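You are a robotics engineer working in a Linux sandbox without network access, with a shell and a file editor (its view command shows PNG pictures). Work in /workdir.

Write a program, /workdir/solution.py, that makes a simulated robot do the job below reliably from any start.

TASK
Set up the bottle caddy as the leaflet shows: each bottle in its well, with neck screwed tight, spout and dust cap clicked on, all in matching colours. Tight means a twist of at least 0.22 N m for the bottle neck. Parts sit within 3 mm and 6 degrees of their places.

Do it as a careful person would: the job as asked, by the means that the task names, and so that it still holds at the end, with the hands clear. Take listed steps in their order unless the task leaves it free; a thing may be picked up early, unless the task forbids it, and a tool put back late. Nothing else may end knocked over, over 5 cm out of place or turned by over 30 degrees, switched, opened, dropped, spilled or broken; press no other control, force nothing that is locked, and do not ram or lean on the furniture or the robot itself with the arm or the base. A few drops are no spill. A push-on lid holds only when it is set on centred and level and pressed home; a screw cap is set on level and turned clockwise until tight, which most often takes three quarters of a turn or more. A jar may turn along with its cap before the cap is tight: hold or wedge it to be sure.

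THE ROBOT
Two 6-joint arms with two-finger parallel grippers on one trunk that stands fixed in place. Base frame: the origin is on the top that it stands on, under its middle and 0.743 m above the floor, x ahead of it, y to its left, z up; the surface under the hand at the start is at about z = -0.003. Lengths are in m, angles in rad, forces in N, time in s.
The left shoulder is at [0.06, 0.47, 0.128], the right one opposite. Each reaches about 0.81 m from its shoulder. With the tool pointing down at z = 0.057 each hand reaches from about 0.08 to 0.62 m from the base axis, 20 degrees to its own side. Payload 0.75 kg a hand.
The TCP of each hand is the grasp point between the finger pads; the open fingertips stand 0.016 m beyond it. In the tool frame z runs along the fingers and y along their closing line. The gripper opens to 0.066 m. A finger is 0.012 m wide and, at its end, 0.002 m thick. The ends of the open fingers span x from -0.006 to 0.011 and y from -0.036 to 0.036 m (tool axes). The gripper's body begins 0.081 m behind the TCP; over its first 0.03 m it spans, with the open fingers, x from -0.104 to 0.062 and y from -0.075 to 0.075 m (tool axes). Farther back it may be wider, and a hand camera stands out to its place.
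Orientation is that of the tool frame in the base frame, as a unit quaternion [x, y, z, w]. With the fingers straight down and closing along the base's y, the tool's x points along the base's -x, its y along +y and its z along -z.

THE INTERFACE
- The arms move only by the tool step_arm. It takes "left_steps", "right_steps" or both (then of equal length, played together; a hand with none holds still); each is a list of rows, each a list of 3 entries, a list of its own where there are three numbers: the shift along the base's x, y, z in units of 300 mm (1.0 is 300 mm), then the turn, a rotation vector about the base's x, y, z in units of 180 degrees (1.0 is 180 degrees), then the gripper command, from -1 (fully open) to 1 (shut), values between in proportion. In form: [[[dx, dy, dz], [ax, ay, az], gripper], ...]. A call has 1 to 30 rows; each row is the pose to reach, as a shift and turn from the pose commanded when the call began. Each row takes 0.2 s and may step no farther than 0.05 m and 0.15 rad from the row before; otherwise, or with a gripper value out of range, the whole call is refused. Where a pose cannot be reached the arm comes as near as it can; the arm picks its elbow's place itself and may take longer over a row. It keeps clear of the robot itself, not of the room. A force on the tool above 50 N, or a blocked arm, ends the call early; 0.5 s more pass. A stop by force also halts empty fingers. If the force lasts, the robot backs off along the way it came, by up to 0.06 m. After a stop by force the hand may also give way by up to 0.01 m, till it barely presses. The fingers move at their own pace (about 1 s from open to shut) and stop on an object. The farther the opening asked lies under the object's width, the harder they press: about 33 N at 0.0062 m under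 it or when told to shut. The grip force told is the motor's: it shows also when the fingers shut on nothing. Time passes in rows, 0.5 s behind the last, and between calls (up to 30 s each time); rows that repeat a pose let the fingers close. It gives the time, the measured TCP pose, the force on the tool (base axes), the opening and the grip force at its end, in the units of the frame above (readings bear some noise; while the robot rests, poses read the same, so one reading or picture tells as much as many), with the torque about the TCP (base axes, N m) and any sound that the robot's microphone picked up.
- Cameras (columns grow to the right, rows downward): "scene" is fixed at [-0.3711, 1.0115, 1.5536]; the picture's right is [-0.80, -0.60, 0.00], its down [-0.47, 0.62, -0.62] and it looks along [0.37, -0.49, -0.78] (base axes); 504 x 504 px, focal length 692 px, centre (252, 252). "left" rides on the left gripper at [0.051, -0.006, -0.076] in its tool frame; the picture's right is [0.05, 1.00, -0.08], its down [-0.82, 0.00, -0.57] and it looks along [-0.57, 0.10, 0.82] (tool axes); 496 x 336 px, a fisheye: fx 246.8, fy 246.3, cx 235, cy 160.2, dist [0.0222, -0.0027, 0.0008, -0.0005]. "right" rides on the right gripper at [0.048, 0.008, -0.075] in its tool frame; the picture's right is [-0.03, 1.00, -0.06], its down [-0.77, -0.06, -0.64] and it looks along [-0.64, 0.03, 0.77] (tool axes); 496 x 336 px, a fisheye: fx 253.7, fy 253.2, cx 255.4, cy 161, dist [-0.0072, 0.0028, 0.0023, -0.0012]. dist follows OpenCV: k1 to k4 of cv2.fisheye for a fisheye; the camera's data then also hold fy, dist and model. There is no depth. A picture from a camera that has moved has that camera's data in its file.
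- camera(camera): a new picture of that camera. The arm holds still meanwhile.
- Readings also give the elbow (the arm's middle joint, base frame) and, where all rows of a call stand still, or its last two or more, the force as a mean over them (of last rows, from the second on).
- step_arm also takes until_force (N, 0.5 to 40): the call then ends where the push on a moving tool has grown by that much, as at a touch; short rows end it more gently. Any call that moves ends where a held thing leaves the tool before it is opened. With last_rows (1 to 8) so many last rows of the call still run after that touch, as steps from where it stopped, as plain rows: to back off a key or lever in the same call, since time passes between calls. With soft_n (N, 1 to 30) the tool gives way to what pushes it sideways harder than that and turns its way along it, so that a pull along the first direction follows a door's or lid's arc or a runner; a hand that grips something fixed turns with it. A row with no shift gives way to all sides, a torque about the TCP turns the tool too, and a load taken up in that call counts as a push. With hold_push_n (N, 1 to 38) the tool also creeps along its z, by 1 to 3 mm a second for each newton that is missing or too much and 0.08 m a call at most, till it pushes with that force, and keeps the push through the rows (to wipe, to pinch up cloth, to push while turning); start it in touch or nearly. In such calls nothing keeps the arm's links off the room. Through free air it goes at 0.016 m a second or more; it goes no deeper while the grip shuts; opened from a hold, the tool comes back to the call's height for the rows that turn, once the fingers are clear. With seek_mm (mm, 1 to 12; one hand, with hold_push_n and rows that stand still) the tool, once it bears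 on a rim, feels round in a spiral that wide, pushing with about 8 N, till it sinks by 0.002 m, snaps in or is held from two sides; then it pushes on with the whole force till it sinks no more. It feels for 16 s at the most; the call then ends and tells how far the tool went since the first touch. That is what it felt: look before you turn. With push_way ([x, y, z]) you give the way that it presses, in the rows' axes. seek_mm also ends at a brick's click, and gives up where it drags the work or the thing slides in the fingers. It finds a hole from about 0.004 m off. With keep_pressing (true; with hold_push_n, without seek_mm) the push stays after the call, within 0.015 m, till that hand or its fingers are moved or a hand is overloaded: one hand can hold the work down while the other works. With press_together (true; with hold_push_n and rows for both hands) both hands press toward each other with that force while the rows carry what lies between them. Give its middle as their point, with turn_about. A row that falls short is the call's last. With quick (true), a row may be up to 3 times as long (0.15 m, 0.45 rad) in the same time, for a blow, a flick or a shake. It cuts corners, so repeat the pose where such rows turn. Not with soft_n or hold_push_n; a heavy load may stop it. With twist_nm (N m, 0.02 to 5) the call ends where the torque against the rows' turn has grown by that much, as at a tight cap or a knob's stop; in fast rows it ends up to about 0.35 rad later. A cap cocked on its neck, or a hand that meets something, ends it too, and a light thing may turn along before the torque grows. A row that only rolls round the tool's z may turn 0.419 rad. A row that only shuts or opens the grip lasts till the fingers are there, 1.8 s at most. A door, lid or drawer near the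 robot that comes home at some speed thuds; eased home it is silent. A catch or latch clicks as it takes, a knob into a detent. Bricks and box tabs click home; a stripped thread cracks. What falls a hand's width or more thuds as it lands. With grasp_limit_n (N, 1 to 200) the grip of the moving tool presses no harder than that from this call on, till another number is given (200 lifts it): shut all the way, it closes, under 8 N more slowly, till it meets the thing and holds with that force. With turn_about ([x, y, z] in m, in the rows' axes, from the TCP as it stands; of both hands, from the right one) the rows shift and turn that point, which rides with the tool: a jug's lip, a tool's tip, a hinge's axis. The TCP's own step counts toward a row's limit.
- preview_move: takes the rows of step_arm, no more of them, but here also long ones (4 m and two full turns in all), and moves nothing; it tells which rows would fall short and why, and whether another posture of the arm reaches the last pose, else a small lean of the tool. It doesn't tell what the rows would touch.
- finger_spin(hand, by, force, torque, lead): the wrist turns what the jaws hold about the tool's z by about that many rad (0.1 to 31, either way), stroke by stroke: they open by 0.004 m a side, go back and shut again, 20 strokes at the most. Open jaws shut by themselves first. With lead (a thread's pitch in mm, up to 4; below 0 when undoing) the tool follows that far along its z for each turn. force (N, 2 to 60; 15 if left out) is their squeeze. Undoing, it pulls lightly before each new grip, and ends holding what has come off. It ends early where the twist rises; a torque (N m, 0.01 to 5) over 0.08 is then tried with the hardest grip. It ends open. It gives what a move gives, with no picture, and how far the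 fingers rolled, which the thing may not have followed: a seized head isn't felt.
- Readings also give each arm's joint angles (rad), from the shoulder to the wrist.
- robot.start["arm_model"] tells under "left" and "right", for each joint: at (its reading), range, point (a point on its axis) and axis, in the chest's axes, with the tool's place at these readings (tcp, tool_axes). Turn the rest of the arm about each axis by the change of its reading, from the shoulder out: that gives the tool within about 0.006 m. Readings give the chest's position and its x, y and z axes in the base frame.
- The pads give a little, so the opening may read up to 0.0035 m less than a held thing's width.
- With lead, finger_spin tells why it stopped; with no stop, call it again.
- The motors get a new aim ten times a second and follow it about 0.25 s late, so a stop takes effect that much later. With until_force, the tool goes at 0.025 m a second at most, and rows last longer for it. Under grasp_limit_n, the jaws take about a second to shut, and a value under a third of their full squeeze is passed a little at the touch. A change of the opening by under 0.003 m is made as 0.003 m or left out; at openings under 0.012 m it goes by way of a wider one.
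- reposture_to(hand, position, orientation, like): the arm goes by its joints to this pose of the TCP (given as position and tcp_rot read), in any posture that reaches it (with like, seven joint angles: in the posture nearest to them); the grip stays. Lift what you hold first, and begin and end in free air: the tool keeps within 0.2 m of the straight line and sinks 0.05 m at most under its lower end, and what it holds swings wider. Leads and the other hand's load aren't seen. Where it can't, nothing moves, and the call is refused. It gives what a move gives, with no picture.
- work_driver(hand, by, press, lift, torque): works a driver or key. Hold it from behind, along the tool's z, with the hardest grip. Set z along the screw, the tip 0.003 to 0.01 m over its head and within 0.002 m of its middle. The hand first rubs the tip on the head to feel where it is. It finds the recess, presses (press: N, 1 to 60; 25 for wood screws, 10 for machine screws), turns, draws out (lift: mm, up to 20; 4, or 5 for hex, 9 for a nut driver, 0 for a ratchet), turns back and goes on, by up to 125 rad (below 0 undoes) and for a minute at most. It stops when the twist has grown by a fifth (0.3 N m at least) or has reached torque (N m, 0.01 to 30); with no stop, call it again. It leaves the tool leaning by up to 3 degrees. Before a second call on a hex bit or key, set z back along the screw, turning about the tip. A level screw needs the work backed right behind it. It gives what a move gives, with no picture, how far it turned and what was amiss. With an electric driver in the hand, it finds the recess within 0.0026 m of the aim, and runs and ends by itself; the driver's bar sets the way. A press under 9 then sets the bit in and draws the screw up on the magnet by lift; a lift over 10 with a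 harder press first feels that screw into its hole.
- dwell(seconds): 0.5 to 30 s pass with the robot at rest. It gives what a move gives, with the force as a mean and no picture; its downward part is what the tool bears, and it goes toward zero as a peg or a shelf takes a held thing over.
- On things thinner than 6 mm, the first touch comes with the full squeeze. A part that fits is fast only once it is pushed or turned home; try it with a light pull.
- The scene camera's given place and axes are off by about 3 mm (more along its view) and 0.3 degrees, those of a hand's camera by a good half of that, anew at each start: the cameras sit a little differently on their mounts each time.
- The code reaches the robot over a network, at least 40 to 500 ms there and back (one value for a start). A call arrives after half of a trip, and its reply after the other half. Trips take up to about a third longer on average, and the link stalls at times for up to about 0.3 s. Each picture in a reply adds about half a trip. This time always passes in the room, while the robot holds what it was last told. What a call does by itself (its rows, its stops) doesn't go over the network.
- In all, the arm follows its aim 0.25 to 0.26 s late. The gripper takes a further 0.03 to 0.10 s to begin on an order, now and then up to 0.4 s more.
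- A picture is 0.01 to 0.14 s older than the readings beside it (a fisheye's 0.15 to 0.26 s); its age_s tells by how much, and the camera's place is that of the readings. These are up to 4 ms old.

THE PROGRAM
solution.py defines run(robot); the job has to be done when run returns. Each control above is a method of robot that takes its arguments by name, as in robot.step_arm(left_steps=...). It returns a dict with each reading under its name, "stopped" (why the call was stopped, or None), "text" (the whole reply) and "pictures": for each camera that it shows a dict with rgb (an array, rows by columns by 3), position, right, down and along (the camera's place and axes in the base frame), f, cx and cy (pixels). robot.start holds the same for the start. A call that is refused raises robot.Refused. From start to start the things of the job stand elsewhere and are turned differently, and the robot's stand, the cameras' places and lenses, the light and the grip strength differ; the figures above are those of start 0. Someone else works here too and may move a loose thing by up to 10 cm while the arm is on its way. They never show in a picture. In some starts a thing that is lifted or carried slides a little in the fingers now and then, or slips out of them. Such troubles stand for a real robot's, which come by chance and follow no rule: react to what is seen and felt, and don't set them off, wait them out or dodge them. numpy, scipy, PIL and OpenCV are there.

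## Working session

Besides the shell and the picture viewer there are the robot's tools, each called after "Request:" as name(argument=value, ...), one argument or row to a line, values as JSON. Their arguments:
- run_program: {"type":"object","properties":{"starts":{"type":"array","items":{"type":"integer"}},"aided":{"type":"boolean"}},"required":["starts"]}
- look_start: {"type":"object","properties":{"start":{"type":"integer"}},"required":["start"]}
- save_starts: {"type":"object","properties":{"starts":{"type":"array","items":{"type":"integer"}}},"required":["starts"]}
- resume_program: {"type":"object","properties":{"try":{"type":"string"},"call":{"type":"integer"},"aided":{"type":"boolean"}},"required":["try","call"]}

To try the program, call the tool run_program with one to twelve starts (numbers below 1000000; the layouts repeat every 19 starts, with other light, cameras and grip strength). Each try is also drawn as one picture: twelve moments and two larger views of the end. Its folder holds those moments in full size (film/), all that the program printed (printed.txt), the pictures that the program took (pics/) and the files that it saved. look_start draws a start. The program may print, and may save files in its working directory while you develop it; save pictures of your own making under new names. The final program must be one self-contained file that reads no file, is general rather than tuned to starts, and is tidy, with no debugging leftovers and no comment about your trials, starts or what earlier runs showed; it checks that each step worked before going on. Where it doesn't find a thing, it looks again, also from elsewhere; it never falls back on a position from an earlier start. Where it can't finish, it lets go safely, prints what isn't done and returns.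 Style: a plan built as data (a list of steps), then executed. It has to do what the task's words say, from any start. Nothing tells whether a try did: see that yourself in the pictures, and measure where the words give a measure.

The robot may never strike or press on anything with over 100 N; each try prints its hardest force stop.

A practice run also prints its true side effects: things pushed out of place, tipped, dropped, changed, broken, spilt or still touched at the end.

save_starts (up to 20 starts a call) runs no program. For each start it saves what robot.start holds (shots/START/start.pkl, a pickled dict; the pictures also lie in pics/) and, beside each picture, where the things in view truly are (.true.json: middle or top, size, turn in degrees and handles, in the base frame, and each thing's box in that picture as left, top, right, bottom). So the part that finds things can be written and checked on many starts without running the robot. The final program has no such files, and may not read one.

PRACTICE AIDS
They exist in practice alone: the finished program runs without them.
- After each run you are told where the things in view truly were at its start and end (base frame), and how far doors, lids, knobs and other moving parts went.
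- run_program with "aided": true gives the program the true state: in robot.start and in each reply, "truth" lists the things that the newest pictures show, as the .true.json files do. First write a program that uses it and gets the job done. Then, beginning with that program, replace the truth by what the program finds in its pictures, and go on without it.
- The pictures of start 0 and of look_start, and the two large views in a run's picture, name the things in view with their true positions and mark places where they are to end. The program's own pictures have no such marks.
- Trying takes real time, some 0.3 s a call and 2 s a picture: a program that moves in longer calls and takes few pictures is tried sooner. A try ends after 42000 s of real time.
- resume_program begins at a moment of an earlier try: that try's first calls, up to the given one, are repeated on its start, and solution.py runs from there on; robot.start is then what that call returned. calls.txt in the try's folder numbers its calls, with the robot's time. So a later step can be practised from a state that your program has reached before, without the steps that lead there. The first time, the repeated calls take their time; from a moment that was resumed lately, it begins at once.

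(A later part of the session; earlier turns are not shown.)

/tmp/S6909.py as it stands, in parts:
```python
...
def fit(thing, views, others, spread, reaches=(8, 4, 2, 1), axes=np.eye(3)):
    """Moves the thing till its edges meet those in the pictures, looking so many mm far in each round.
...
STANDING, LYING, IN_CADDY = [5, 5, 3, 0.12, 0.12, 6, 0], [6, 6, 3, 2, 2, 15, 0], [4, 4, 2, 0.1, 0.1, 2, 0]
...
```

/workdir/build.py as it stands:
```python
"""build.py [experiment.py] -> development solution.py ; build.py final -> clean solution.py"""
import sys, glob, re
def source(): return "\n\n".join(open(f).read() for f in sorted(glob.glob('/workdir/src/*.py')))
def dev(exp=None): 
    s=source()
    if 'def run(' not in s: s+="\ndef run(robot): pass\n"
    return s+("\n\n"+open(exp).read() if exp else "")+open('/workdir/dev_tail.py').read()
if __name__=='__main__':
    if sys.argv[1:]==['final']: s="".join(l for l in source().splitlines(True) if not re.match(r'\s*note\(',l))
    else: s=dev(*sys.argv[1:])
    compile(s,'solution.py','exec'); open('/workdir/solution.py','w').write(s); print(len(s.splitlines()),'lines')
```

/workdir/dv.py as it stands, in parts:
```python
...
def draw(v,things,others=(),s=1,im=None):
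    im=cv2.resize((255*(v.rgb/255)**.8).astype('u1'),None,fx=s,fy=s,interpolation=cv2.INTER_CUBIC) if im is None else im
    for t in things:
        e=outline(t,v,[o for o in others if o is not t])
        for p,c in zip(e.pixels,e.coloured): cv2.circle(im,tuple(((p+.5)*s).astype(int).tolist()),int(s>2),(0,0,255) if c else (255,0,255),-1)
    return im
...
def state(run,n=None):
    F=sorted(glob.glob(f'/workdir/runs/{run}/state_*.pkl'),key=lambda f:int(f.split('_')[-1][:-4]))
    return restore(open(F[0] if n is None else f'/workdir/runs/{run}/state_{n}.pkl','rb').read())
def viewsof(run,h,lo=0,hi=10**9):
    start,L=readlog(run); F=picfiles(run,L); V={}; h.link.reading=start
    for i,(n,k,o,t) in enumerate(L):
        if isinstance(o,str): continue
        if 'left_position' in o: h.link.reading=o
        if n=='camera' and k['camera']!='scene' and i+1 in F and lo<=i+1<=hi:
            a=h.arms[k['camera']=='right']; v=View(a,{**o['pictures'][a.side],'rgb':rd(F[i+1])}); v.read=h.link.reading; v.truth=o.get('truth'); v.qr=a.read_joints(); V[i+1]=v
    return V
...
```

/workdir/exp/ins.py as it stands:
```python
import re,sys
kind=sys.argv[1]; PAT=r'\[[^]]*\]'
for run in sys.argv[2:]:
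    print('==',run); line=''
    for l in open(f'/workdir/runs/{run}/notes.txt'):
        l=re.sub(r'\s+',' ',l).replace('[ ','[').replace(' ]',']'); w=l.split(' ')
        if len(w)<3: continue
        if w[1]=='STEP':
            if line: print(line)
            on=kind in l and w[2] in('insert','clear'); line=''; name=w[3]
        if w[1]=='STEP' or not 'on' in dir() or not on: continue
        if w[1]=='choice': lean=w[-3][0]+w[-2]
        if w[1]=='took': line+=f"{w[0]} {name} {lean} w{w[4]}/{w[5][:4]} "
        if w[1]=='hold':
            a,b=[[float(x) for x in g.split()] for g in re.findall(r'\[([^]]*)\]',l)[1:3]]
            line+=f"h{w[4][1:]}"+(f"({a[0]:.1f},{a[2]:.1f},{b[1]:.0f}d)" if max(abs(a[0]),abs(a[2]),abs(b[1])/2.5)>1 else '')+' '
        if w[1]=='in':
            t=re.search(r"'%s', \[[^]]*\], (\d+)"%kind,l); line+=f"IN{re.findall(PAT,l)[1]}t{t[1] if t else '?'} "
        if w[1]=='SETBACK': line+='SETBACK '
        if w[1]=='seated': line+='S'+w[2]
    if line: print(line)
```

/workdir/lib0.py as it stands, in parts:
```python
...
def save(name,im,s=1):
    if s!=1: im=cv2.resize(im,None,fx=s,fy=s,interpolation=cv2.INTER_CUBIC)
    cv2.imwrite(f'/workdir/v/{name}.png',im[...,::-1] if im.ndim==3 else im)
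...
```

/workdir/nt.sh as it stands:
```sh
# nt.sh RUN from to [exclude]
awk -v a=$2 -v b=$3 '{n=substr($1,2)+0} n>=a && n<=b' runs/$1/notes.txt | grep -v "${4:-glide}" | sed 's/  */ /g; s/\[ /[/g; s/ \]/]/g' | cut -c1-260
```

```bash
cd /workdir && grep -n "0.85 \* share\|15.3" src/*.py | cut -c1-120; sed -i "s/r'\[\[\]\[^\]\]\*\[\]\]'/PAT/; s/^kind=sys.argv\[1\]/kind=sys.argv[1]; PAT=r'\\\\[[^]]*\\\\]'/" exp/ins.py; python3 exp/ins.py jigger 028_start0 028_start4 028_start9 028_start6;  python3 exp/ins.py bottle 028_start0 028_start4 028_start9 028_start6 | sed 's/h\.[0-9]* //g'; sh nt.sh 028_start0 1459 1468 "glide" | cut -c1-160
```

```text
src/15_shapes.py:120:    oval = np.diag([1, 1, 1, 1, 1, 1 - share]) + 0.85 * share * np.outer(np.eye(6)[5], np.eye(6)[3]
src/65_grips.py:11:            "cap": Grip(20, 3, 11.5, 15.3, 29, 2.2, ANY_LEAN),
== 028_start0
[1448] copper r-22 w41/41.6 h.61 h.52(1.2,-0.9,1d) h.52 h.5 h.57 IN[-0.1 2.5 10.5]t1 h.51 h.52 h.53 h.57 IN[1.9 3.7 9.8]t2 h.52(0.2,-1.1,-1d) h.54 h.52 h.56 IN[1.1 1.7 10.4]t1 h.53 h.53(-0.1,-1.3,-2d) h.51 h.54 IN[2.5 1.6 0.4]t3 S0.7
== 028_start4
[1361] copper r-22 w43.4/44.3 h.63 h.66 h.63 h.64 h.66 IN[0.9 0.6 -2.4]t1 S0.69
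== 028_start9
[2011] copper r-22 w42/42.1 h.56 h.54 h.59 h.6 h.59 IN[0.9 0.8 11.7]t1 h.58 h.56 h.62 h.55 IN[0.5 2.3 11.2]t0 h.53 h.54 h.58 h.56 IN[0.9 2.3 11.2]t0 h.56(0.8,-1.5,0d) h.56 h.6 h.6(-0.0,-1.1,1d) IN[1.6 -0.1 1.7]t1 S0.75
== 028_start6
[1804] copper l30 w39/39.2 h.78 h.76 [1836] copper r-22 w38.2/39.2 h.7(-1.1,-0.4,-1d) h.67 h.64 h.66 h.66 IN[1.7 0.8 1.7]t3 S0.69
== 028_start0
[86] green l0 w47.4/48.3 h.7(0.0,-1.7,0d) h.51(0.3,1.3,2d) IN[-0.2 -0.5 10.9]t2 IN[-0. -0.4 11.2]t1 h.51(0.2,1.1,1d) IN[0. -0. 28.9]t1 h.61(0.3,2.1,-1d) h.83(-0.0,3.0,-0d) h.71(-0.0,1.1,0d) IN[1.2 -1.5 10.7]t1 IN[1.3 -1.3 1.3]t0 S0.83
[165] orange l0 w47.4/48.3 h.7(0.2,-1.2,-0d) IN[2. -1.2 21.5]t0 IN[0.5 -0.8 22.]t0 IN[1.2 -0.6 11.8]t0 IN[1.4 -0.6 0.7]t0 S0.85
[252] red l0 w47.4/48.3 h.7(-1.2,-1.7,0d) h.73(0.5,-1.1,-0d) IN[0.4 0.7 12.]t0 IN[0.8 0.7 2.2]t0 S0.85
[306] yellow l15 w47.4/48.3 h.55(0.4,-1.4,1d) IN[0.7 0.1 11.3]t0 IN[0.9 -1. 0.9]t1 S0.59
== 028_start4
[108] green l0 w51/51.6 h.76(0.2,-1.2,0d) IN[1.4 -0.7 11.6]t0 IN[1.5 -0.8 -0.2]t0 S0.86
[159] orange l0 w51/51.6 IN[1.2 0. 12.6]t0 IN[1. 0.1 1.5]t0 S0.85
[219] red l7 w51/51.6 h.79(0.0,-2.1,-0d) IN[2.2 -2.1 24.]t1 IN[0.8 -0.8 24.2]t1 IN[1.4 -0.1 10.7]t1 IN[1.4 -0.4 1.7]t1 S0.53
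[320] yellow r7 w51/51.6 h.77(1.1,-0.4,0d) IN[0.2 0.2 12.2]t0 IN[0.5 -0. 1.7]t0 S0.7
== 028_start9
[111] green l0 w48.3/49.0 h.79(-1.1,-0.8,0d) IN[-0. 0.1 10.7]t0 IN[-0.1 -0.4 -1.2]t0 S0.83
[150] orange l0 w48.3/49.0 IN[1.1 -0.4 9.8]t1 IN[1. -0.4 4.2]t1 S0.82
[202] red l7 w48.3/49.0 h.35(0.4,1.4,2d) h.46(-0.3,1.3,2d) h.48(-0.1,1.8,-0d) IN[-0. 0.1 19.]t2 h.44(-0.1,1.7,0d) IN[0.1 -0.2 17.5]t2 IN[-0.6 0.2 16.4]t2 h.49(-0.1,1.6,-0d) IN[-0.2 0.2 14.7]t2 h.61(-0.3,3.2,0d) h.74(-0.1,3.3,-0d) h.88(-0.5,3.4,0d) IN[1.1 -0.5 5.4]t1 IN[1.1 -1.1 4.1]t1 S0.83
[302] yellow l45 w48.3/49.0 h.53(-0.2,-2.3,-2d) IN[1.1 -2.4 25.6]t3 IN[-1.7 -0.3 22.8]t2 IN[-0.8 2.2 11.]t2 IN[1. 1.3 1.3]t1 S0.76
== 028_start6
[106] green l0 w44.7/45.6 h.73(0.2,-2.0,-0d) h.83(0.3,-1.1,-0d) IN[0.2 1.3 10.4]t0 IN[0.4 1. 0.5]t0 S0.82
[163] orange r7 w44.7/45.6 IN[1.4 1.4 20.7]t1 IN[-0.4 0.8 9.7]t1 IN[-0.4 0.9 2.1]t1 S0.66
[246] red l7 w45/45.6 h.74(-0.3,-2.7,-0d) IN[0.8 -3.6 23.]t1 IN[0.2 -0.9 10.8]t0 IN[0.1 -0.9 2.4]t0 S0.73
[320] yellow l-22 w44.7/45.6 h.67(-0.4,-1.5,1d) h.64(1.1,-0.9,1d) IN[1.3 1.6 9.9]t2 IN[0.7 1.4 -0.5]t0 SETBACK S0.76
[1459] hold copper jigger 0.5 [-0.8 -0.2 0.8] [0.2 -0.7 -0.1] #336
[1459] refit walnut caddy 1 0.46 [-0.3 0.5 -0.1] [0. 0. 0.2] #337
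[1460] settle 0 [0.4 0.2 0.3]
[1461] lower 14.16 [-0.8 1. 13.6] [-0.1 1. 3.2]
[1462] lower 10.16 [-0.2 2.3 13.8] [1.8 0.9 8.2]
[1463] hold copper jigger 0.57 [0.3 0.1 0.2] [-0.2 0.9 0.1] #338
[1464] in -3 [-0.1 2.5 10.5] 0.4444 ([('jigger', [309, -153, 69], 1)], array([307.2, -150.9, 68.1]))
[1466] hold copper jigger 0.51 [0.4 0.1 -0.9] [0. -0.3 0.] #339
[1466] refit walnut caddy 1 0.47 [-0.5 0.8 -0.3] [0. 0. 0.1] #340
```

```bash
cd /workdir && cat > /tmp/q.py <<'E'
from dv import *
S.ECHO=False
ims=[]
for run,cp,ids in (('028_start0',None,[int(x) for x in sys.argv[1:3]]),):
    h=state(run); V=viewsof(run,h,min(ids),max(ids))
    for i in ids:
        v=V[i]; c,s=fit(h.room.caddy,[v],[],IN_CADDY,(9,5,2,1)); im=draw(v,[c],(),2.6); ims.append(im[:620,330:970])
save('a',np.hstack(ims))
E
grep "refit walnut" runs/028_start0/notes.txt | awk '{printf "%s ",$1}'; ./py /tmp/q.py $(grep "refit walnut" runs/028_start0/notes.txt | awk 'NR==1{print substr($1,2)+0}') 1459
```

```text
[93] [95] [100] [116] [121] [125] [131] [134] [136] [153] [171] [176] [181] [193] [198] [201] [212] [215] [218] [238] [259] [261] [266] [286] [312] [317] [322] [341] [1455] [1457] [1459] [1466] [1471] [1476] [1487] [1491] [1496] [1507] [1511] [1516] [1531] 
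```

View /workdir/v/a.png

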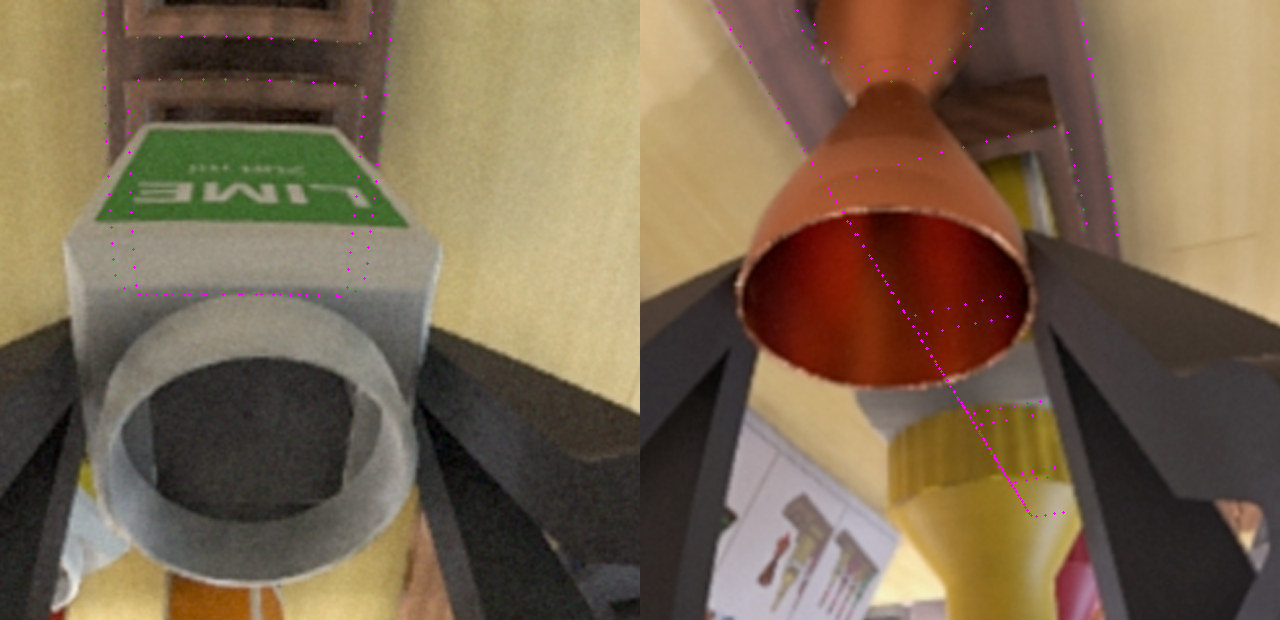

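```bash
cd /workdir && wc -l src/*.py && cat src/00_head.py src/10_geom.py src/15_shapes.py src/20_arm.py
```

```text
   30 src/00_head.py
   82 src/10_geom.py
  191 src/15_shapes.py
  271 src/20_arm.py
   92 src/30_view.py
   94 src/40_calib.py
   92 src/45_sight.py
   83 src/55_parts.py
  263 src/57_room.py
  111 src/60_hands.py
  155 src/65_grips.py
  133 src/70_handling.py
  136 src/80_job.py
   49 src/90_plan.py
 1782 total
"""Sets up the bottle caddy: bottles, necks, spouts, dust caps and the jigger, in the leaflet's order.

The hand cameras first survey the table. Those pictures calibrate the arms and give a model of the
furniture and the parts. Each step of PLAN is then planned in that model, guided by close-up
pictures, and checked before the next one begins.
"""
import itertools
from collections import Counter, namedtuple
from contextlib import suppress
from functools import cached_property

import cv2
import numpy as np
from scipy.optimize import linear_sum_assignment
from scipy.sparse import coo_matrix
from scipy.sparse.csgraph import connected_components, dijkstra
from scipy.spatial import ConvexHull
from scipy.spatial.transform import Rotation

MM, DEG = 1e-3, np.pi / 180
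X, Y, Z = np.eye(3)
COLOURS = ("green", "orange", "red", "yellow")


class Setback(Exception):
    """A step did not work out; it may be tried again."""


class Surprise(Setback):
    """Something lies otherwise than the step was planned for, and it is known how."""
# ---------------------------------------------------------------- geometry
# A pose is a 4 x 4 matrix; most functions also take stacks of them.

def length(v):
    return np.linalg.norm(v, axis=-1)


def unit(v):
    v = np.asarray(v, float)
    return v / (length(v)[..., None] + 1e-12)


def dot(a, b):
    return np.sum(a * b, axis=-1)


def heading(angle):
    return np.stack([np.cos(angle), np.sin(angle), np.zeros(np.shape(angle))], -1)


def pose(rotation, position):
    shape = np.broadcast_shapes(np.shape(rotation)[:-2], np.shape(position)[:-1])
    out = np.zeros(shape + (4, 4))
    out[..., :3, :3], out[..., :3, 3], out[..., 3, 3] = rotation, position, 1
    return out


def shift(vector):
    return pose(np.eye(3), np.asarray(vector, float))


def turn(axis, angle=1.0):
    vector = np.asarray(axis, float) * np.asarray(angle, float)[..., None]
    matrix = Rotation.from_rotvec(vector.reshape(-1, 3)).as_matrix()
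    return pose(matrix.reshape(vector.shape + (3,)), np.zeros(3))


def frame(z, y, position):
    """The pose whose z axis is z and whose y axis is as near to y as can be."""
    z, y = np.broadcast_arrays(unit(z), y)
    x = unit(np.cross(y, z))
    return pose(np.stack([x, np.cross(z, x), z], -1), position)


def inverse(a):
    back = np.swapaxes(a[..., :3, :3], -1, -2)
    return pose(back, -(back @ a[..., :3, 3:])[..., 0])


def carry(a, points):
    """Points given in the frame a, in the frame that a is given in."""
    return points @ np.swapaxes(a[..., :3, :3], -1, -2) + (a[..., None, :3, 3] if np.ndim(points) > 1 else a[..., :3, 3])


def nudged(a, step):
    """The pose a, shifted and turned along its own axes by a 6-vector."""
    return a @ shift(step[..., :3]) @ turn(step[..., 3:])


def gap(a, b):
    """Shift and rotation vector, in base axes, that lead from pose b to pose a."""
    spin = a[..., :3, :3] @ np.swapaxes(b[..., :3, :3], -1, -2)
    return a[..., :3, 3] - b[..., :3, 3], Rotation.from_matrix(spin).as_rotvec()


def between(a, b, count):
    """Poses along the straight way from a to b, both included."""
    move, spin = gap(b, a)
    share = np.linspace(0, 1, count)
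    return pose(turn(spin, share)[:, :3, :3] @ a[:3, :3], a[:3, 3] + share[:, None] * move)


def solve(residuals, start, spread, scales, noise):
    """Robust Gauss-Newton. Each unknown has a prior of 0 +- spread; residuals gives one row a measurement."""
    x = np.array(start, float)
    for scale in scales:
        miss = residuals(x)
        weight = 1 / (1 + dot(miss, miss) / scale ** 2)[:, None] / noise
        slope = np.stack([((residuals(x + d) - miss) * weight).ravel() / 1e-6 for d in np.eye(len(x)) * 1e-6], 1)
        normal = slope.T @ slope + np.diag(1 / np.square(spread))
        x -= np.linalg.solve(normal, slope.T @ (miss * weight).ravel() + x / np.square(spread))
    return x
# ---------------------------------------------------------------- shapes
# A shape is a set of convex pieces, in mm at the nominal size. A piece runs between two level sections;
# a section is a rounded rectangle: x, y, z of its middle, the straight half sides a, b and the radius r.

COMPASS = heading(np.arange(24) * 15 * DEG)
FINE_COMPASS, MID_COMPASS = heading((np.arange(73) + [[0], [0.5]]) * 5 * DEG)


def section(z, r=0, a=0, b=0, x=0, y=0):
    return [x, y, z, a, b, r]


def lathe(*profile, x=0):
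    """The pieces of a round thing, from pairs of height and radius."""
    return [[section(*low, x=x), section(*high, x=x)] for low, high in zip(profile, profile[1:]) if high[0] > low[0]]


def block(a, b, low, high, r=0, x=0, y=0):
    return [[section(z, r, a - r, b - r, x, y) for z in (low, high)]]


def breadth(sections, ways):
    """How far each section stands out along each level direction."""
    return sections[..., :2] @ ways[:, :2].T + sections[..., 3:5] @ np.abs(ways[:, :2]).T + sections[..., 5:]


def rim(sections, ways):
    """The point of each section that stands out farthest along its direction."""
    return sections[..., :3] + sections[..., 3:] * np.sign(ways) + sections[..., 5:] * ways


def spaced(corners, step):
    """Evenly spaced points along a line through the corners, each with the line's direction."""
    run = np.append(0, np.cumsum(length(np.diff(corners, axis=0))))
    count = max(1, round(run[-1] / step))
    marks = (np.arange(count)[:, None] + [0.5, 0.4, 0.6]) * run[-1] / count
    points = np.stack([np.interp(marks, run, column) for column in np.transpose(corners)], -1)
    return np.hstack([points[:, 0], unit(points[:, 2] - points[:, 1])])


def entry(planes, eye, rays, grown=0.0):
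    """How far each ray runs till it enters each convex piece; infinite where it misses."""
    height, rate = planes[..., :3] @ eye + planes[..., 3] - grown, planes[..., :3] @ rays.T + 1e-12
    reach = -height[..., None] / rate
    near, far = np.where(rate < 0, reach, 0).max(1), np.where(rate > 0, reach, np.inf).min(1)
    return np.where(near < far, near, np.inf)


class Shape:
    """Coloured and plain pieces, and the creases that show besides their outlines."""

    def __init__(self, coloured=(), plain=(), creases=(), step=3.0):
        self.pieces, self.step = np.array([*coloured, *plain], float) * MM, step * MM
        self.folds = np.reshape(creases, (-1, 6)) * MM
        self.coloured = np.arange(len(self.pieces)) < len(coloured)
        low, high = self.pieces[:, 0], self.pieces[:, 1]
        flare = (breadth(high, COMPASS) - breadth(low, COMPASS)) / (high - low)[:, 2:3]
        walls = np.dstack([COMPASS - flare[..., None] * Z, flare * low[:, 2:3] - breadth(low, COMPASS)])
        ends = [[[0, 0, -1, bottom], [0, 0, 1, -top]] for bottom, top in self.pieces[:, :, 2]]
        self.planes = np.hstack([walls / length(walls[..., :3])[..., None], ends])
        sections = np.unique(self.pieces.reshape(-1, 6), axis=0)
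        rings = [spaced(rim(ring, MID_COMPASS), self.step) for ring in [*sections, *self.folds]]
        self.rings, self.creases = np.vstack(rings), sum(len(ring) for ring in rings[len(sections):])
        self.slant = 1 / np.hypot(1, np.abs(flare).max(1))
        self.points = np.vstack([rim(ring, MID_COMPASS[4::9]) for ring in sections])
        self.height, self.radius = sections[:, 2].max(), breadth(sections, COMPASS).max()

    def distance(self, points):
        low, high, z = self.pieces[:, 0], self.pieces[:, 1], points[:, 2:]
        level = low + (high - low) * np.clip((z - low[:, 2]) / (high - low)[:, 2], 0, 1)[..., None]
        out = np.abs(points[:, None, :2] - level[..., :2]) - level[..., 3:5]
        aside = (length(out.clip(0)) + out.max(-1).clip(None, 0) - level[..., 5]) * self.slant
        over = np.maximum(low[:, 2] - z, z - high[:, 2])
        return (np.hypot(aside.clip(0), over.clip(0)) + np.maximum(aside, over).clip(None, 0)).min(1)

    def edges(self, eye):
        """Points and directions on all lines that may be edges as seen from the eye; the creases come last."""
        low, high = self.pieces[:, 0], self.pieces[:, 1]
        level = low + (high - low) * (eye[2] - low[:, 2:3]) / (high - low)[:, 2:3]
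        piece, k = np.nonzero(np.diff(breadth(level, FINE_COMPASS) > FINE_COMPASS @ eye))
        return np.vstack([spaced(ends, self.step) for ends in rim(self.pieces[piece], MID_COMPASS[k, None])] + [self.rings])


WELLS, RING, WELL_FLOOR, WELL_RIM = -150 + 78 * np.arange(4), 156, 18.2, 42.3  # along the caddy, and heights
PEGS = (-79.5, -26.5, 26.5, 79.5)
LABELS = [piece for side in (-23.85, 23.85)
          for piece in block(0.1, 21.15, 9, 79.7, x=side) + block(21.15, 0.1, 9, 79.7, y=side)]
SHAPES = {
    "bottle": Shape(LABELS, block(23.85, 23.85, 0, 86.8) + [[section(86.8, 0, 23.85, 23.85), section(93, 0, 19.5, 19.5)]]
                    + lathe((93, 18.9), (106.4, 18.9)), [section(106.4, 17.65)], 4),
    "neck": Shape(lathe((0, 23.55), (16.4, 23.65), (16.4, 22.9), (35, 11.35), (46.1, 11.05)), [], [section(46.1, 8.2)]),
    "spout": Shape(lathe((0, 7.1), (1, 7.95), (11.6, 7.95), (11.6, 11.8), (22.2, 11.8), (24, 8)),
                   lathe((24, 4.95), (38, 4.8), (53.6, 3.15)), [section(22.2, 11.8), section(53.6, 2.3)], 2),
    "cap": Shape(lathe((0, 8.3), (30.5, 7.45), (33.8, 6.25)), [], [section(33.8, 6.25), section(0, 8.3), section(0, 5.7)], 2),
    "jigger": Shape(lathe((0, 17.9), (34, 7.4), (86, 20.8)), [], [section(86, 20.4)]),
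    "caddy": Shape([], block(195, 44.5, 2.2, 16.2, 9) + [[section(16.2, 9, 186, 35.5), section(WELL_FLOOR, 7.5, 186, 35.5)]]
                   + [block(33, 33, WELL_FLOOR, WELL_RIM, x=x)[0] for x in WELLS] + lathe((WELL_FLOOR, 22.6), (29, 22.6), x=RING),
                   [section(WELL_RIM, 0, 33, 33, x) for x in WELLS] + [section(29, r, x=RING) for r in (19.1, 22.6)], 6),
    **{kind: Shape([], block(104, 24.6, 0, 13.5, 6) + [lathe((13.5, r), (top, r), x=x)[0] for x in PEGS],
                   [section(top, 0.7 * r, x=x) for x in PEGS] + [section(13.5, 6, 98, 18.6)], 7)
       for kind, r, top in (("peg rack", 2.6, 28), ("socket rack", 12.3, 21))},
}

# In mm: how high each part's foot ends over the caddy's floor, how deep it then sits in or on what takes it,
# and how much higher it rests till it is fastened.
Seat = namedtuple("Seat", "height depth loose")
SEATS = {"bottle": Seat(0, 24.3, 0), "neck": Seat(95, 11.4, 5), "spout": Seat(129.2, 12, 1.4), "cap": Seat(153, 29.8, 1.4),
         "jigger": Seat(0, 11, 0)}


def stacked(*kinds):
    """These parts, fitted together, as one shape."""
    pieces = np.vstack([SHAPES[kind].pieces / MM + section(SEATS[kind].height) for kind in kinds])
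    coloured = np.concatenate([SHAPES[kind].coloured for kind in kinds])
    return Shape(pieces[coloured], pieces[~coloured], SHAPES[kinds[-1]].folds / MM + section(SEATS[kinds[-1]].height))


def squashed(shape, share):
    """A round, coloured shape, pressed oval along y by this share of its width."""
    oval = np.diag([1, 1, 1, 1, 1, 1 - share]) + 0.85 * share * np.outer(np.eye(6)[5], np.eye(6)[3])
    return Shape(shape.pieces / MM @ oval, [], shape.folds / MM @ oval, 2)


BASES = {"neck": SHAPES["bottle"], "spout": stacked("bottle", "neck"), "cap": stacked("bottle", "neck", "spout")}


class Thing:
    """A shape at a pose. A part has its foot at the origin and its axis along z."""

    def __init__(self, kind, colour, place, size=1.0, shape=None):
        self.kind, self.colour, self.pose, self.size, self.shape = kind, colour, place, size, shape or SHAPES[kind]

    def __str__(self):
        return f"{self.colour} {self.kind}"

    def at(self, place):
        return Thing(self.kind, self.colour, place, self.size, self.shape)

    def local(self, points):
        return carry(inverse(self.pose), points) / self.size

    def world(self, points):
        return carry(self.pose, points * self.size)

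    @property
    def height(self):
        return self.shape.height * self.size

    @property
    def axis(self):
        return self.pose[:3, 2]

    @property
    def centre(self):
        return self.pose[:3, 3] + self.axis * self.height / 2

    @property
    def reach(self):
        return np.hypot(self.shape.radius * self.size, self.height / 2)

    @property
    def bottom(self):
        return self.world(self.shape.rings[:, :3])[:, 2].min()

    def spheres(self):
        """Spheres (x, y, z, radius) that roughly fill a part."""
        radius = min(self.shape.radius, self.shape.height / 2)
        heights = np.linspace(0.7 * radius, self.shape.height - radius, 4)
        return np.column_stack([self.world(np.outer(heights, Z)), np.full(4, radius * self.size)])

    def entry(self, eye, rays, grown=0.0):
        return entry(self.shape.planes, self.local(eye), rays @ self.pose[:3, :3], grown) * self.size


def clearances(points, radii, things, far=0.04):
    """The least gap between each set of spheres and each thing; big spheres keep a margin of their own."""
    count, radii = points.shape[-2], np.broadcast_to(1.15 * radii, points.shape[:-1]).ravel()
    flat, gaps = points.reshape(-1, 3), np.full((len(things), len(radii) // count), far)
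    least, most = np.ascontiguousarray([flat.T - radii - far, flat.T + radii + far])
    for thing, own in zip(things, gaps):
        corners = thing.world(thing.shape.points)
        near = np.flatnonzero(least[2] < corners[:, 2].max())
        for k in (1, 0):
            near = near[(least[k, near] < corners[:, k].max()) & (most[k, near] > corners[:, k].min())]
        if len(near):
            np.minimum.at(own, near // count, thing.shape.distance(thing.local(flat[near])) * thing.size - radii[near])
    return gaps.T.reshape(points.shape[:-2] + (len(things),))


def clearance(points, radii, things, far=0.04):
    return clearances(points, radii, things, far).min(-1)
# ---------------------------------------------------------------- arms

UPPER_ARM, FOREARM, HAND = np.array([0.05955, 0.0, 0.3]), 0.3, 0.19974
FULL_OPENING = 0.066
JOINT_PLAY = np.array([2.7, 10.8, 6.0, 2.0, 2.4, 3.3]) * 1e-3  # how far friction lets a joint trail its aim
JOINT_DROOP = np.array([0.0, 2.6, 2.1, 17.0, 13.0, 0.0]) * 1e-3  # rad for each N m of the arm's own weight
JOINT_LOW = np.array([-2.6, -1.7, 0.38, -2.95, 0.2, -2.98])
JOINT_HIGH = np.array([2.6, 1.19, 3.0, 2.95, 2.16, 2.98])

# The arm's bulk as spheres (x, y, z, radius), in the frames of its links; a finger's from its inner face.
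UPPER_BULK = np.array([[0, 0, 170, 35], [0, 0, 230, 35], [10, 0, 290, 45], [60, 0, 300, 52]]) * MM
FORE_BULK = np.array([[0, 0, z, 40] for z in (60, 110, 160, 210, 255)]) * MM
HAND_BULK = np.array([[x, y, -93, 18] for x in (-10, 10) for y in (-60, -30, 0, 30, 60)] + [
    [-14, 0, -115, 36], [-92, 0, -115, 34], [-58, 0, -125, 28], [52, 0, -86, 23], [35, 0, -112, 22],
    [0, 0, -150, 38], [0, 0, -195, 42]]) * MM
FINGER_BULK = np.array([[x, 1 + 0.23 * up, 16 - up, 1.2 + 0.21 * up] for up in (1.5, 5, 10, 17, 27, 40, 57, 76)
                        for x in (-1 - 0.22 * up, 8 + 0.13 * up)] + [[x, 37, -63, 15] for x in (-10, 14)]) * MM


def hand_bulk(opening):
    finger = FINGER_BULK + [0, opening / 2, 0, 0]
    return np.vstack([HAND_BULK, finger, finger * [1, -1, 1, 1]])


class Link:
    """The connection to the robot, with its newest readings."""

    def __init__(self, robot):
        self.robot, self.reading = robot, robot.start

    def __call__(self, control, **arguments):
        try:
            reply = getattr(self.robot, control)(**arguments)
        except self.robot.Refused as refusal:
            raise Setback(f"{control} was refused: {refusal}") from refusal
        if "left_position" in reply:
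            self.reading = reply
        return reply

    @property
    def snapped(self):
        """Whether a snap was heard during the last move."""
        return "snap" in self.reading["text"]


class Arm:
    """One arm. Joint angles and poses are the true ones: the readings plus the calibrated offsets."""

    def __init__(self, link, side):
        self.link, self.side, self.sign = link, side, 1 if side == "left" else -1
        self.shoulder = np.add(link.reading["chest position"], link.reading["arm_model"][side]["point"][1]).round(3)
        self.offset, self.footing = np.zeros(6), np.zeros(3)  # errors of the joint readings and the shoulder's place
        self.opening, self.shunned = FULL_OPENING, []  # shunned are the tool poses at which something went wrong
        self.load = self.hold = self.match = None  # the part in the hand, its pose in the tool frame and that pose's score
        self.told_mount = inverse(self.read_pose()) @ camera_pose(link.reading["pictures"][side])
        self.mount, self.balance = self.told_mount, np.ones(3, np.float32)
        self.meant = self.aim = self.joints  # where the arm is to be, and what the motors were told for that
        self.lead, self.trim = np.zeros((2, 6))  # what the aim holds against friction, and against errors seen

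    def start_anew(self):
        """Commands the arm to stay where it is, so that the motors' aim is known exactly from here on."""
        self.meant, self.lead, self.trim = self.joints, np.zeros(6), np.zeros(6)
        self.aim = self.aim_for(self.meant)
        told = shift(-self.footing) @ self.tool(self.aim)
        with suppress(Setback):
            self.link("reposture_to", hand=self.side, position=told[:3, 3].tolist(), like=self.read("joint angles").tolist(),
                      orientation=Rotation.from_matrix(told[:3, :3]).as_quat().tolist())

    def read(self, name):
        return np.array(self.link.reading[f"{self.side}_{name}"])

    def read_pose(self):
        return pose(Rotation.from_quat(self.read("tcp_rot")).as_matrix(), self.read("position"))

    def read_joints(self):
        told = np.delete(self.read("joint angles"), 2) * [-self.sign, 1, 1, -self.sign, 1, -self.sign]
        solved = self.joints_for(shift(self.footing) @ self.read_pose())
        return (told + solved) / 2 if np.abs(told - solved).max() < 0.02 else told

    @property
    def joints(self):
        return self.read_joints() + self.offset

    @property
    def pose(self):
        return self.tool(self.joints)

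    @property
    def width(self):
        return float(self.read("gripper_width"))

    @property
    def twist(self):
        """The torque against a clockwise turn of the tool, in N m."""
        return -self.read("moment") @ self.read_pose()[:3, 2]

    def links(self, q):
        """Poses of the upper arm, forearm, wrist and tool."""
        upper = shift(self.shoulder + self.footing) @ turn(Z, q[..., 0]) @ turn(Y, q[..., 1])
        fore = upper @ shift(UPPER_ARM) @ turn(Y, q[..., 2])
        wrist = fore @ shift(Z * FOREARM) @ turn(Z, q[..., 3]) @ turn(Y, q[..., 4])
        return upper, fore, wrist, wrist @ turn(Z, q[..., 5]) @ shift(Z * HAND)

    def tool(self, q):
        return self.links(q)[3]

    def bulk(self, q, opening, *loads):
        """Middles and radii of the spheres that fill the arm, the hand and what it holds."""
        upper, fore, _, tool = self.links(q)
        parts = [(upper, UPPER_BULK), (fore, FORE_BULK), (tool, np.vstack([hand_bulk(opening), *loads]))]
        return (np.concatenate([carry(link, spheres[:, :3]) for link, spheres in parts], -2),
                np.concatenate([spheres[:, 3] for _, spheres in parts]))

    def joints_for(self, tool):
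        """Elbow-up joint angles; out of reach the elbow is straight, which lies beyond its limit."""
        wrist = tool[..., :3, 3] - HAND * tool[..., :3, 2] - self.shoulder - self.footing
        span, upper = length(wrist), length(UPPER_ARM)
        waist = np.arctan2(wrist[..., 1], wrist[..., 0])
        slope = np.arctan2(length(wrist[..., :2]), wrist[..., 2])
        rise = np.arccos(np.clip((upper ** 2 + span ** 2 - FOREARM ** 2) / (2 * upper * span), -1, 1))
        fore = slope + np.arccos(np.clip((FOREARM ** 2 + span ** 2 - upper ** 2) / (2 * FOREARM * span), -1, 1))
        lean = slope - rise - np.arctan2(UPPER_ARM[0], UPPER_ARM[2])
        m = turn(Y, -fore) @ turn(Z, -waist) @ tool
        return np.stack([waist, lean, fore - lean, np.arctan2(m[..., 1, 2], m[..., 0, 2]),
                         np.arccos(np.clip(m[..., 2, 2], -1, 1)), np.arctan2(m[..., 2, 1], -m[..., 2, 0])], -1)

    def within_reach(self, tool):
        """The pose, drawn toward the shoulder as far as the arm's length demands."""
        wrist = tool[..., :3, 3] - HAND * tool[..., :3, 2] - self.shoulder - self.footing
        return shift(unit(wrist) * (0.6005 - length(wrist)).clip(None, 0)[..., None]) @ tool

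    def leeway(self, q):
        """How far, in rad, the joints are from their limits, the wrist from the waist and the hand from the forearm."""
        out = FOREARM * np.sin(q[..., 1] + q[..., 2]) + UPPER_ARM[2] * np.sin(q[..., 1]) + UPPER_ARM[0] * np.cos(q[..., 1])
        fold = np.arccos(-0.73 * np.sin(q[..., 4]) * np.cos(q[..., 5]) - 0.68 * np.cos(q[..., 4]))
        return np.min([(q - JOINT_LOW).min(-1), (JOINT_HIGH - q).min(-1), 4 * (out - 0.1), fold - 0.55], 0)

    def route(self, start, goal, room, margin=15 * MM):
        """A path of joint angles to the goal on which room(q) keeps the margin, or as much as its ends have."""
        ends, rng = np.array([start, goal]), np.random.default_rng(0)
        cramped, lever = room(ends) - 2 * MM, np.array([0.5, 0.5, 0.4, 0.2, 0.2, 0.1])

        def passable(a, b):
            way = np.linspace(a, b, 3 + int(length((b - a) * lever) / 0.02))
            wanted = (cramped + 0.15 * (length((way[:, None] - ends) * lever) - 0.02).clip(0)).min(1)
            return (room(way) > np.minimum(margin, wanted)).all()

        if passable(*ends):
            return ends[1:]
        lifted = [self.joints_for(shift(Z * lift) @ self.tool(ends)) for lift in (0.04, 0.08, 0.13, 0.2)]
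        random = np.linspace(*ends, 240) + rng.normal([0, -0.15, -0.1, 0, 0, 0], 0.25, (240, 6)) * rng.uniform(0.4, 2, (240, 1))
        nodes = np.vstack([*lifted, random])
        nodes = np.vstack([ends, nodes[(self.leeway(nodes) > 0) & (room(nodes) > 1.5 * margin)]])
        cost, checked = length((nodes[:, None] - nodes) * lever) + 0.05, set()
        for _ in range(900):
            before = dijkstra(cost, indices=1, return_predecessors=True)[1]
            way = [0]
            while way[-1] not in (1, -9999):
                way.append(before[way[-1]])
            if way[-1] != 1:
                break
            for a, b in set(zip(way, way[1:])) - checked:
                if not passable(nodes[a], nodes[b]):
                    cost[a, b] = cost[b, a] = 0
                    cost[[a, b]] *= 1.01
                    break
                checked.add((a, b))
            else:
                return nodes[way[1:]]
        raise Setback(f"the {self.side} arm has no free way")

    def jacobian(self, q, tip):
        """How a point of the tool frame shifts and turns with each joint."""
        return np.hstack(gap(self.tool(q + np.eye(6) * 1e-6) @ shift(tip), self.tool(q) @ shift(tip))).T / 1e-6

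    def aim_for(self, q):
        """The aim that holds the arm's weight at these joint angles."""
        upper, fore, _, tool = self.links(q[..., None, :] + np.eye(7, 6) * 1e-6)
        energy = 7.8 * upper[..., 2, :] @ [0.02, 0, 0.2, 1] + 7.4 * fore[..., 2, :] @ [0, 0, 0.17, 1]
        energy += 7.8 * tool[..., 2, :] @ [0, 0, -0.13, 1]
        return q - self.offset + self.trim + JOINT_DROOP * (energy[..., :6] - energy[..., 6:]) / 1e-6

    def send(self, aims, **options):
        """Runs the motors through these aims, one row each."""
        for first in range(0, len(aims), 25):
            batch = np.array(aims[first:first + 25])
            moves, spins = gap(self.tool(batch), self.tool(self.aim))
            grip = float(np.clip(1 - 2 * self.opening / FULL_OPENING, -1, 1))
            rows = [[(m / 0.3).tolist(), (s / np.pi).tolist(), grip] for m, s in zip(moves, spins)]
            reply = self.link("step_arm", **{f"{self.side}_steps": rows}, **options)
            self.aim = batch[-1]
            if reply["stopped"] or "out of reach" in reply["text"]:
                self.start_anew()
                raise Setback(f"the {self.side} arm did not get there: {reply['stopped'] or 'out of reach'}")

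    def glide(self, path, pace=1.0, free=True, **options):
        """Follows a path of joint angles, easing in and out, with each aim ahead by the joint's play."""
        path = np.vstack([self.meant, path])
        path = np.vstack([np.linspace(a, b, 2 + int(np.abs(b - a).max() / 0.05))[:-1]
                          for a, b in zip(path, path[1:])] + [path[-1]])
        tools = self.tool(path)
        moves, spins = gap(tools[1:], tools[:-1])
        rows = np.max([length(moves) / 0.036, length(spins) / 0.115, np.abs(np.diff(path, axis=0)).max(1) / 0.18], 0)
        way = np.append(0, np.cumsum(rows + 1e-9))
        for count in itertools.count(2):
            k = np.arange(count)
            speed = np.minimum(pace, np.minimum(0.35 * (k + 1), 0.04 * 2.2 ** np.minimum(k[::-1], 9)))
            if speed.sum() >= way[-1]:
                break
        marks = np.append(0, np.cumsum(speed)) / speed.sum() * way[-1]
        stops = np.stack([np.interp(marks, way, column) for column in path.T], 1)
        aims = self.aim_for(stops[1:])
        for aim, step in zip(aims, np.diff(stops, axis=0)):
            self.lead = np.clip(self.lead + 4 * step, -JOINT_PLAY, JOINT_PLAY)
            aim += self.lead
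        self.meant = path[-1]
        self.send([*aims, aims[-1]], **options)
        if free:
            self.trim += 0.4 * (self.meant - self.joints)
        note("        glide", count, (gap(self.pose, tools[-1])[0] / MM).round(1), ((self.joints - path[-1]) * 1e3).round(1))

    def line(self, goal, pace=0.5, free=True):
        """Takes the tool straight to a pose; free tells that it will touch nothing."""
        path = self.joints_for(between(self.tool(self.meant), self.within_reach(goal), 9))
        if self.leeway(path[1:]).min() < min(-0.1, self.leeway(path[0])) or np.abs(np.diff(path, axis=0)).max() > 0.5:
            raise Setback(f"the {self.side} arm cannot go straight to a pose")
        self.glide(path[1:], pace, free)

    def settle(self, goal, tip=np.zeros(3)):
        """Goes to a nearby pose, then works off what is left at the tip with the joints that have least play."""
        goal, ease, weight = self.within_reach(goal), np.array([0.4, 0.2, 0.4, 1, 1, 0]), np.array([1, 1, 0.45])
        self.line(goal, 0.3)
        for _ in range(3):
            miss = (carry(goal, tip) - carry(self.pose, tip)).clip(-2.5 * MM, 2.5 * MM) * weight
            if length(miss) < 0.9 * MM:
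                break
            rates = self.jacobian(self.joints, tip)[:3] * ease * weight[:, None]
            step = 0.8 * ease * (rates.T @ np.linalg.solve(rates @ rates.T + 1e-3 * np.eye(3), miss))
            self.trim += step
            self.send([self.aim + step])
        note("        settle", _, ((carry(goal, tip) - carry(self.pose, tip)) / MM).round(1))

    def lower(self, goal):
        """Lowers the tool in short steps to a pose, or till something bears it."""
        asked, above = (self.tool(self.meant) - goal)[2, 3], (self.pose - goal)[2, 3]
        while above > MM and not self.link.snapped:
            asked -= np.clip(above, 2 * MM, 4 * MM)
            self.line(shift(Z * asked) @ goal, 0.15, free=False)
            above = (self.pose - goal)[2, 3]
            note("      lower", asked / MM, ((self.pose - goal)[:3, 3] / MM).round(1), self.read("force"))
            if above - asked > (2.5 * MM if self.read("force")[2] > 7.5 else 8 * MM):
                break

    def push_till_snap(self):
        """Bears down harder and harder, keeping the tool over the same spot. Returns whether something snapped in."""
        start = self.tool(self.meant)
        for _ in range(25):
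            sunk = (start - self.pose)[2, 3]
            if self.link.snapped or sunk > 14 * MM or length(self.read("force")) > 40:
                break
            self.send([self.aim + self.joints_for(shift(-Z * (sunk + 3.5 * MM)) @ start) - self.joints])
            note("      push", ((self.pose - start)[:3, 3] / MM).round(1), self.read("force"))
        snapped = self.link.snapped
        self.send(np.linspace(self.aim, self.aim_for(self.joints), 4))
        self.meant, self.lead = self.joints, np.zeros(6)
        return snapped

    def grip(self, opening, **options):
        """Moves the fingers, with the joints at ease."""
        self.opening, lead, self.lead = opening, self.lead, np.zeros(6)
        self.send([self.aim - lead] * (6 if opening else 10), **options)
```

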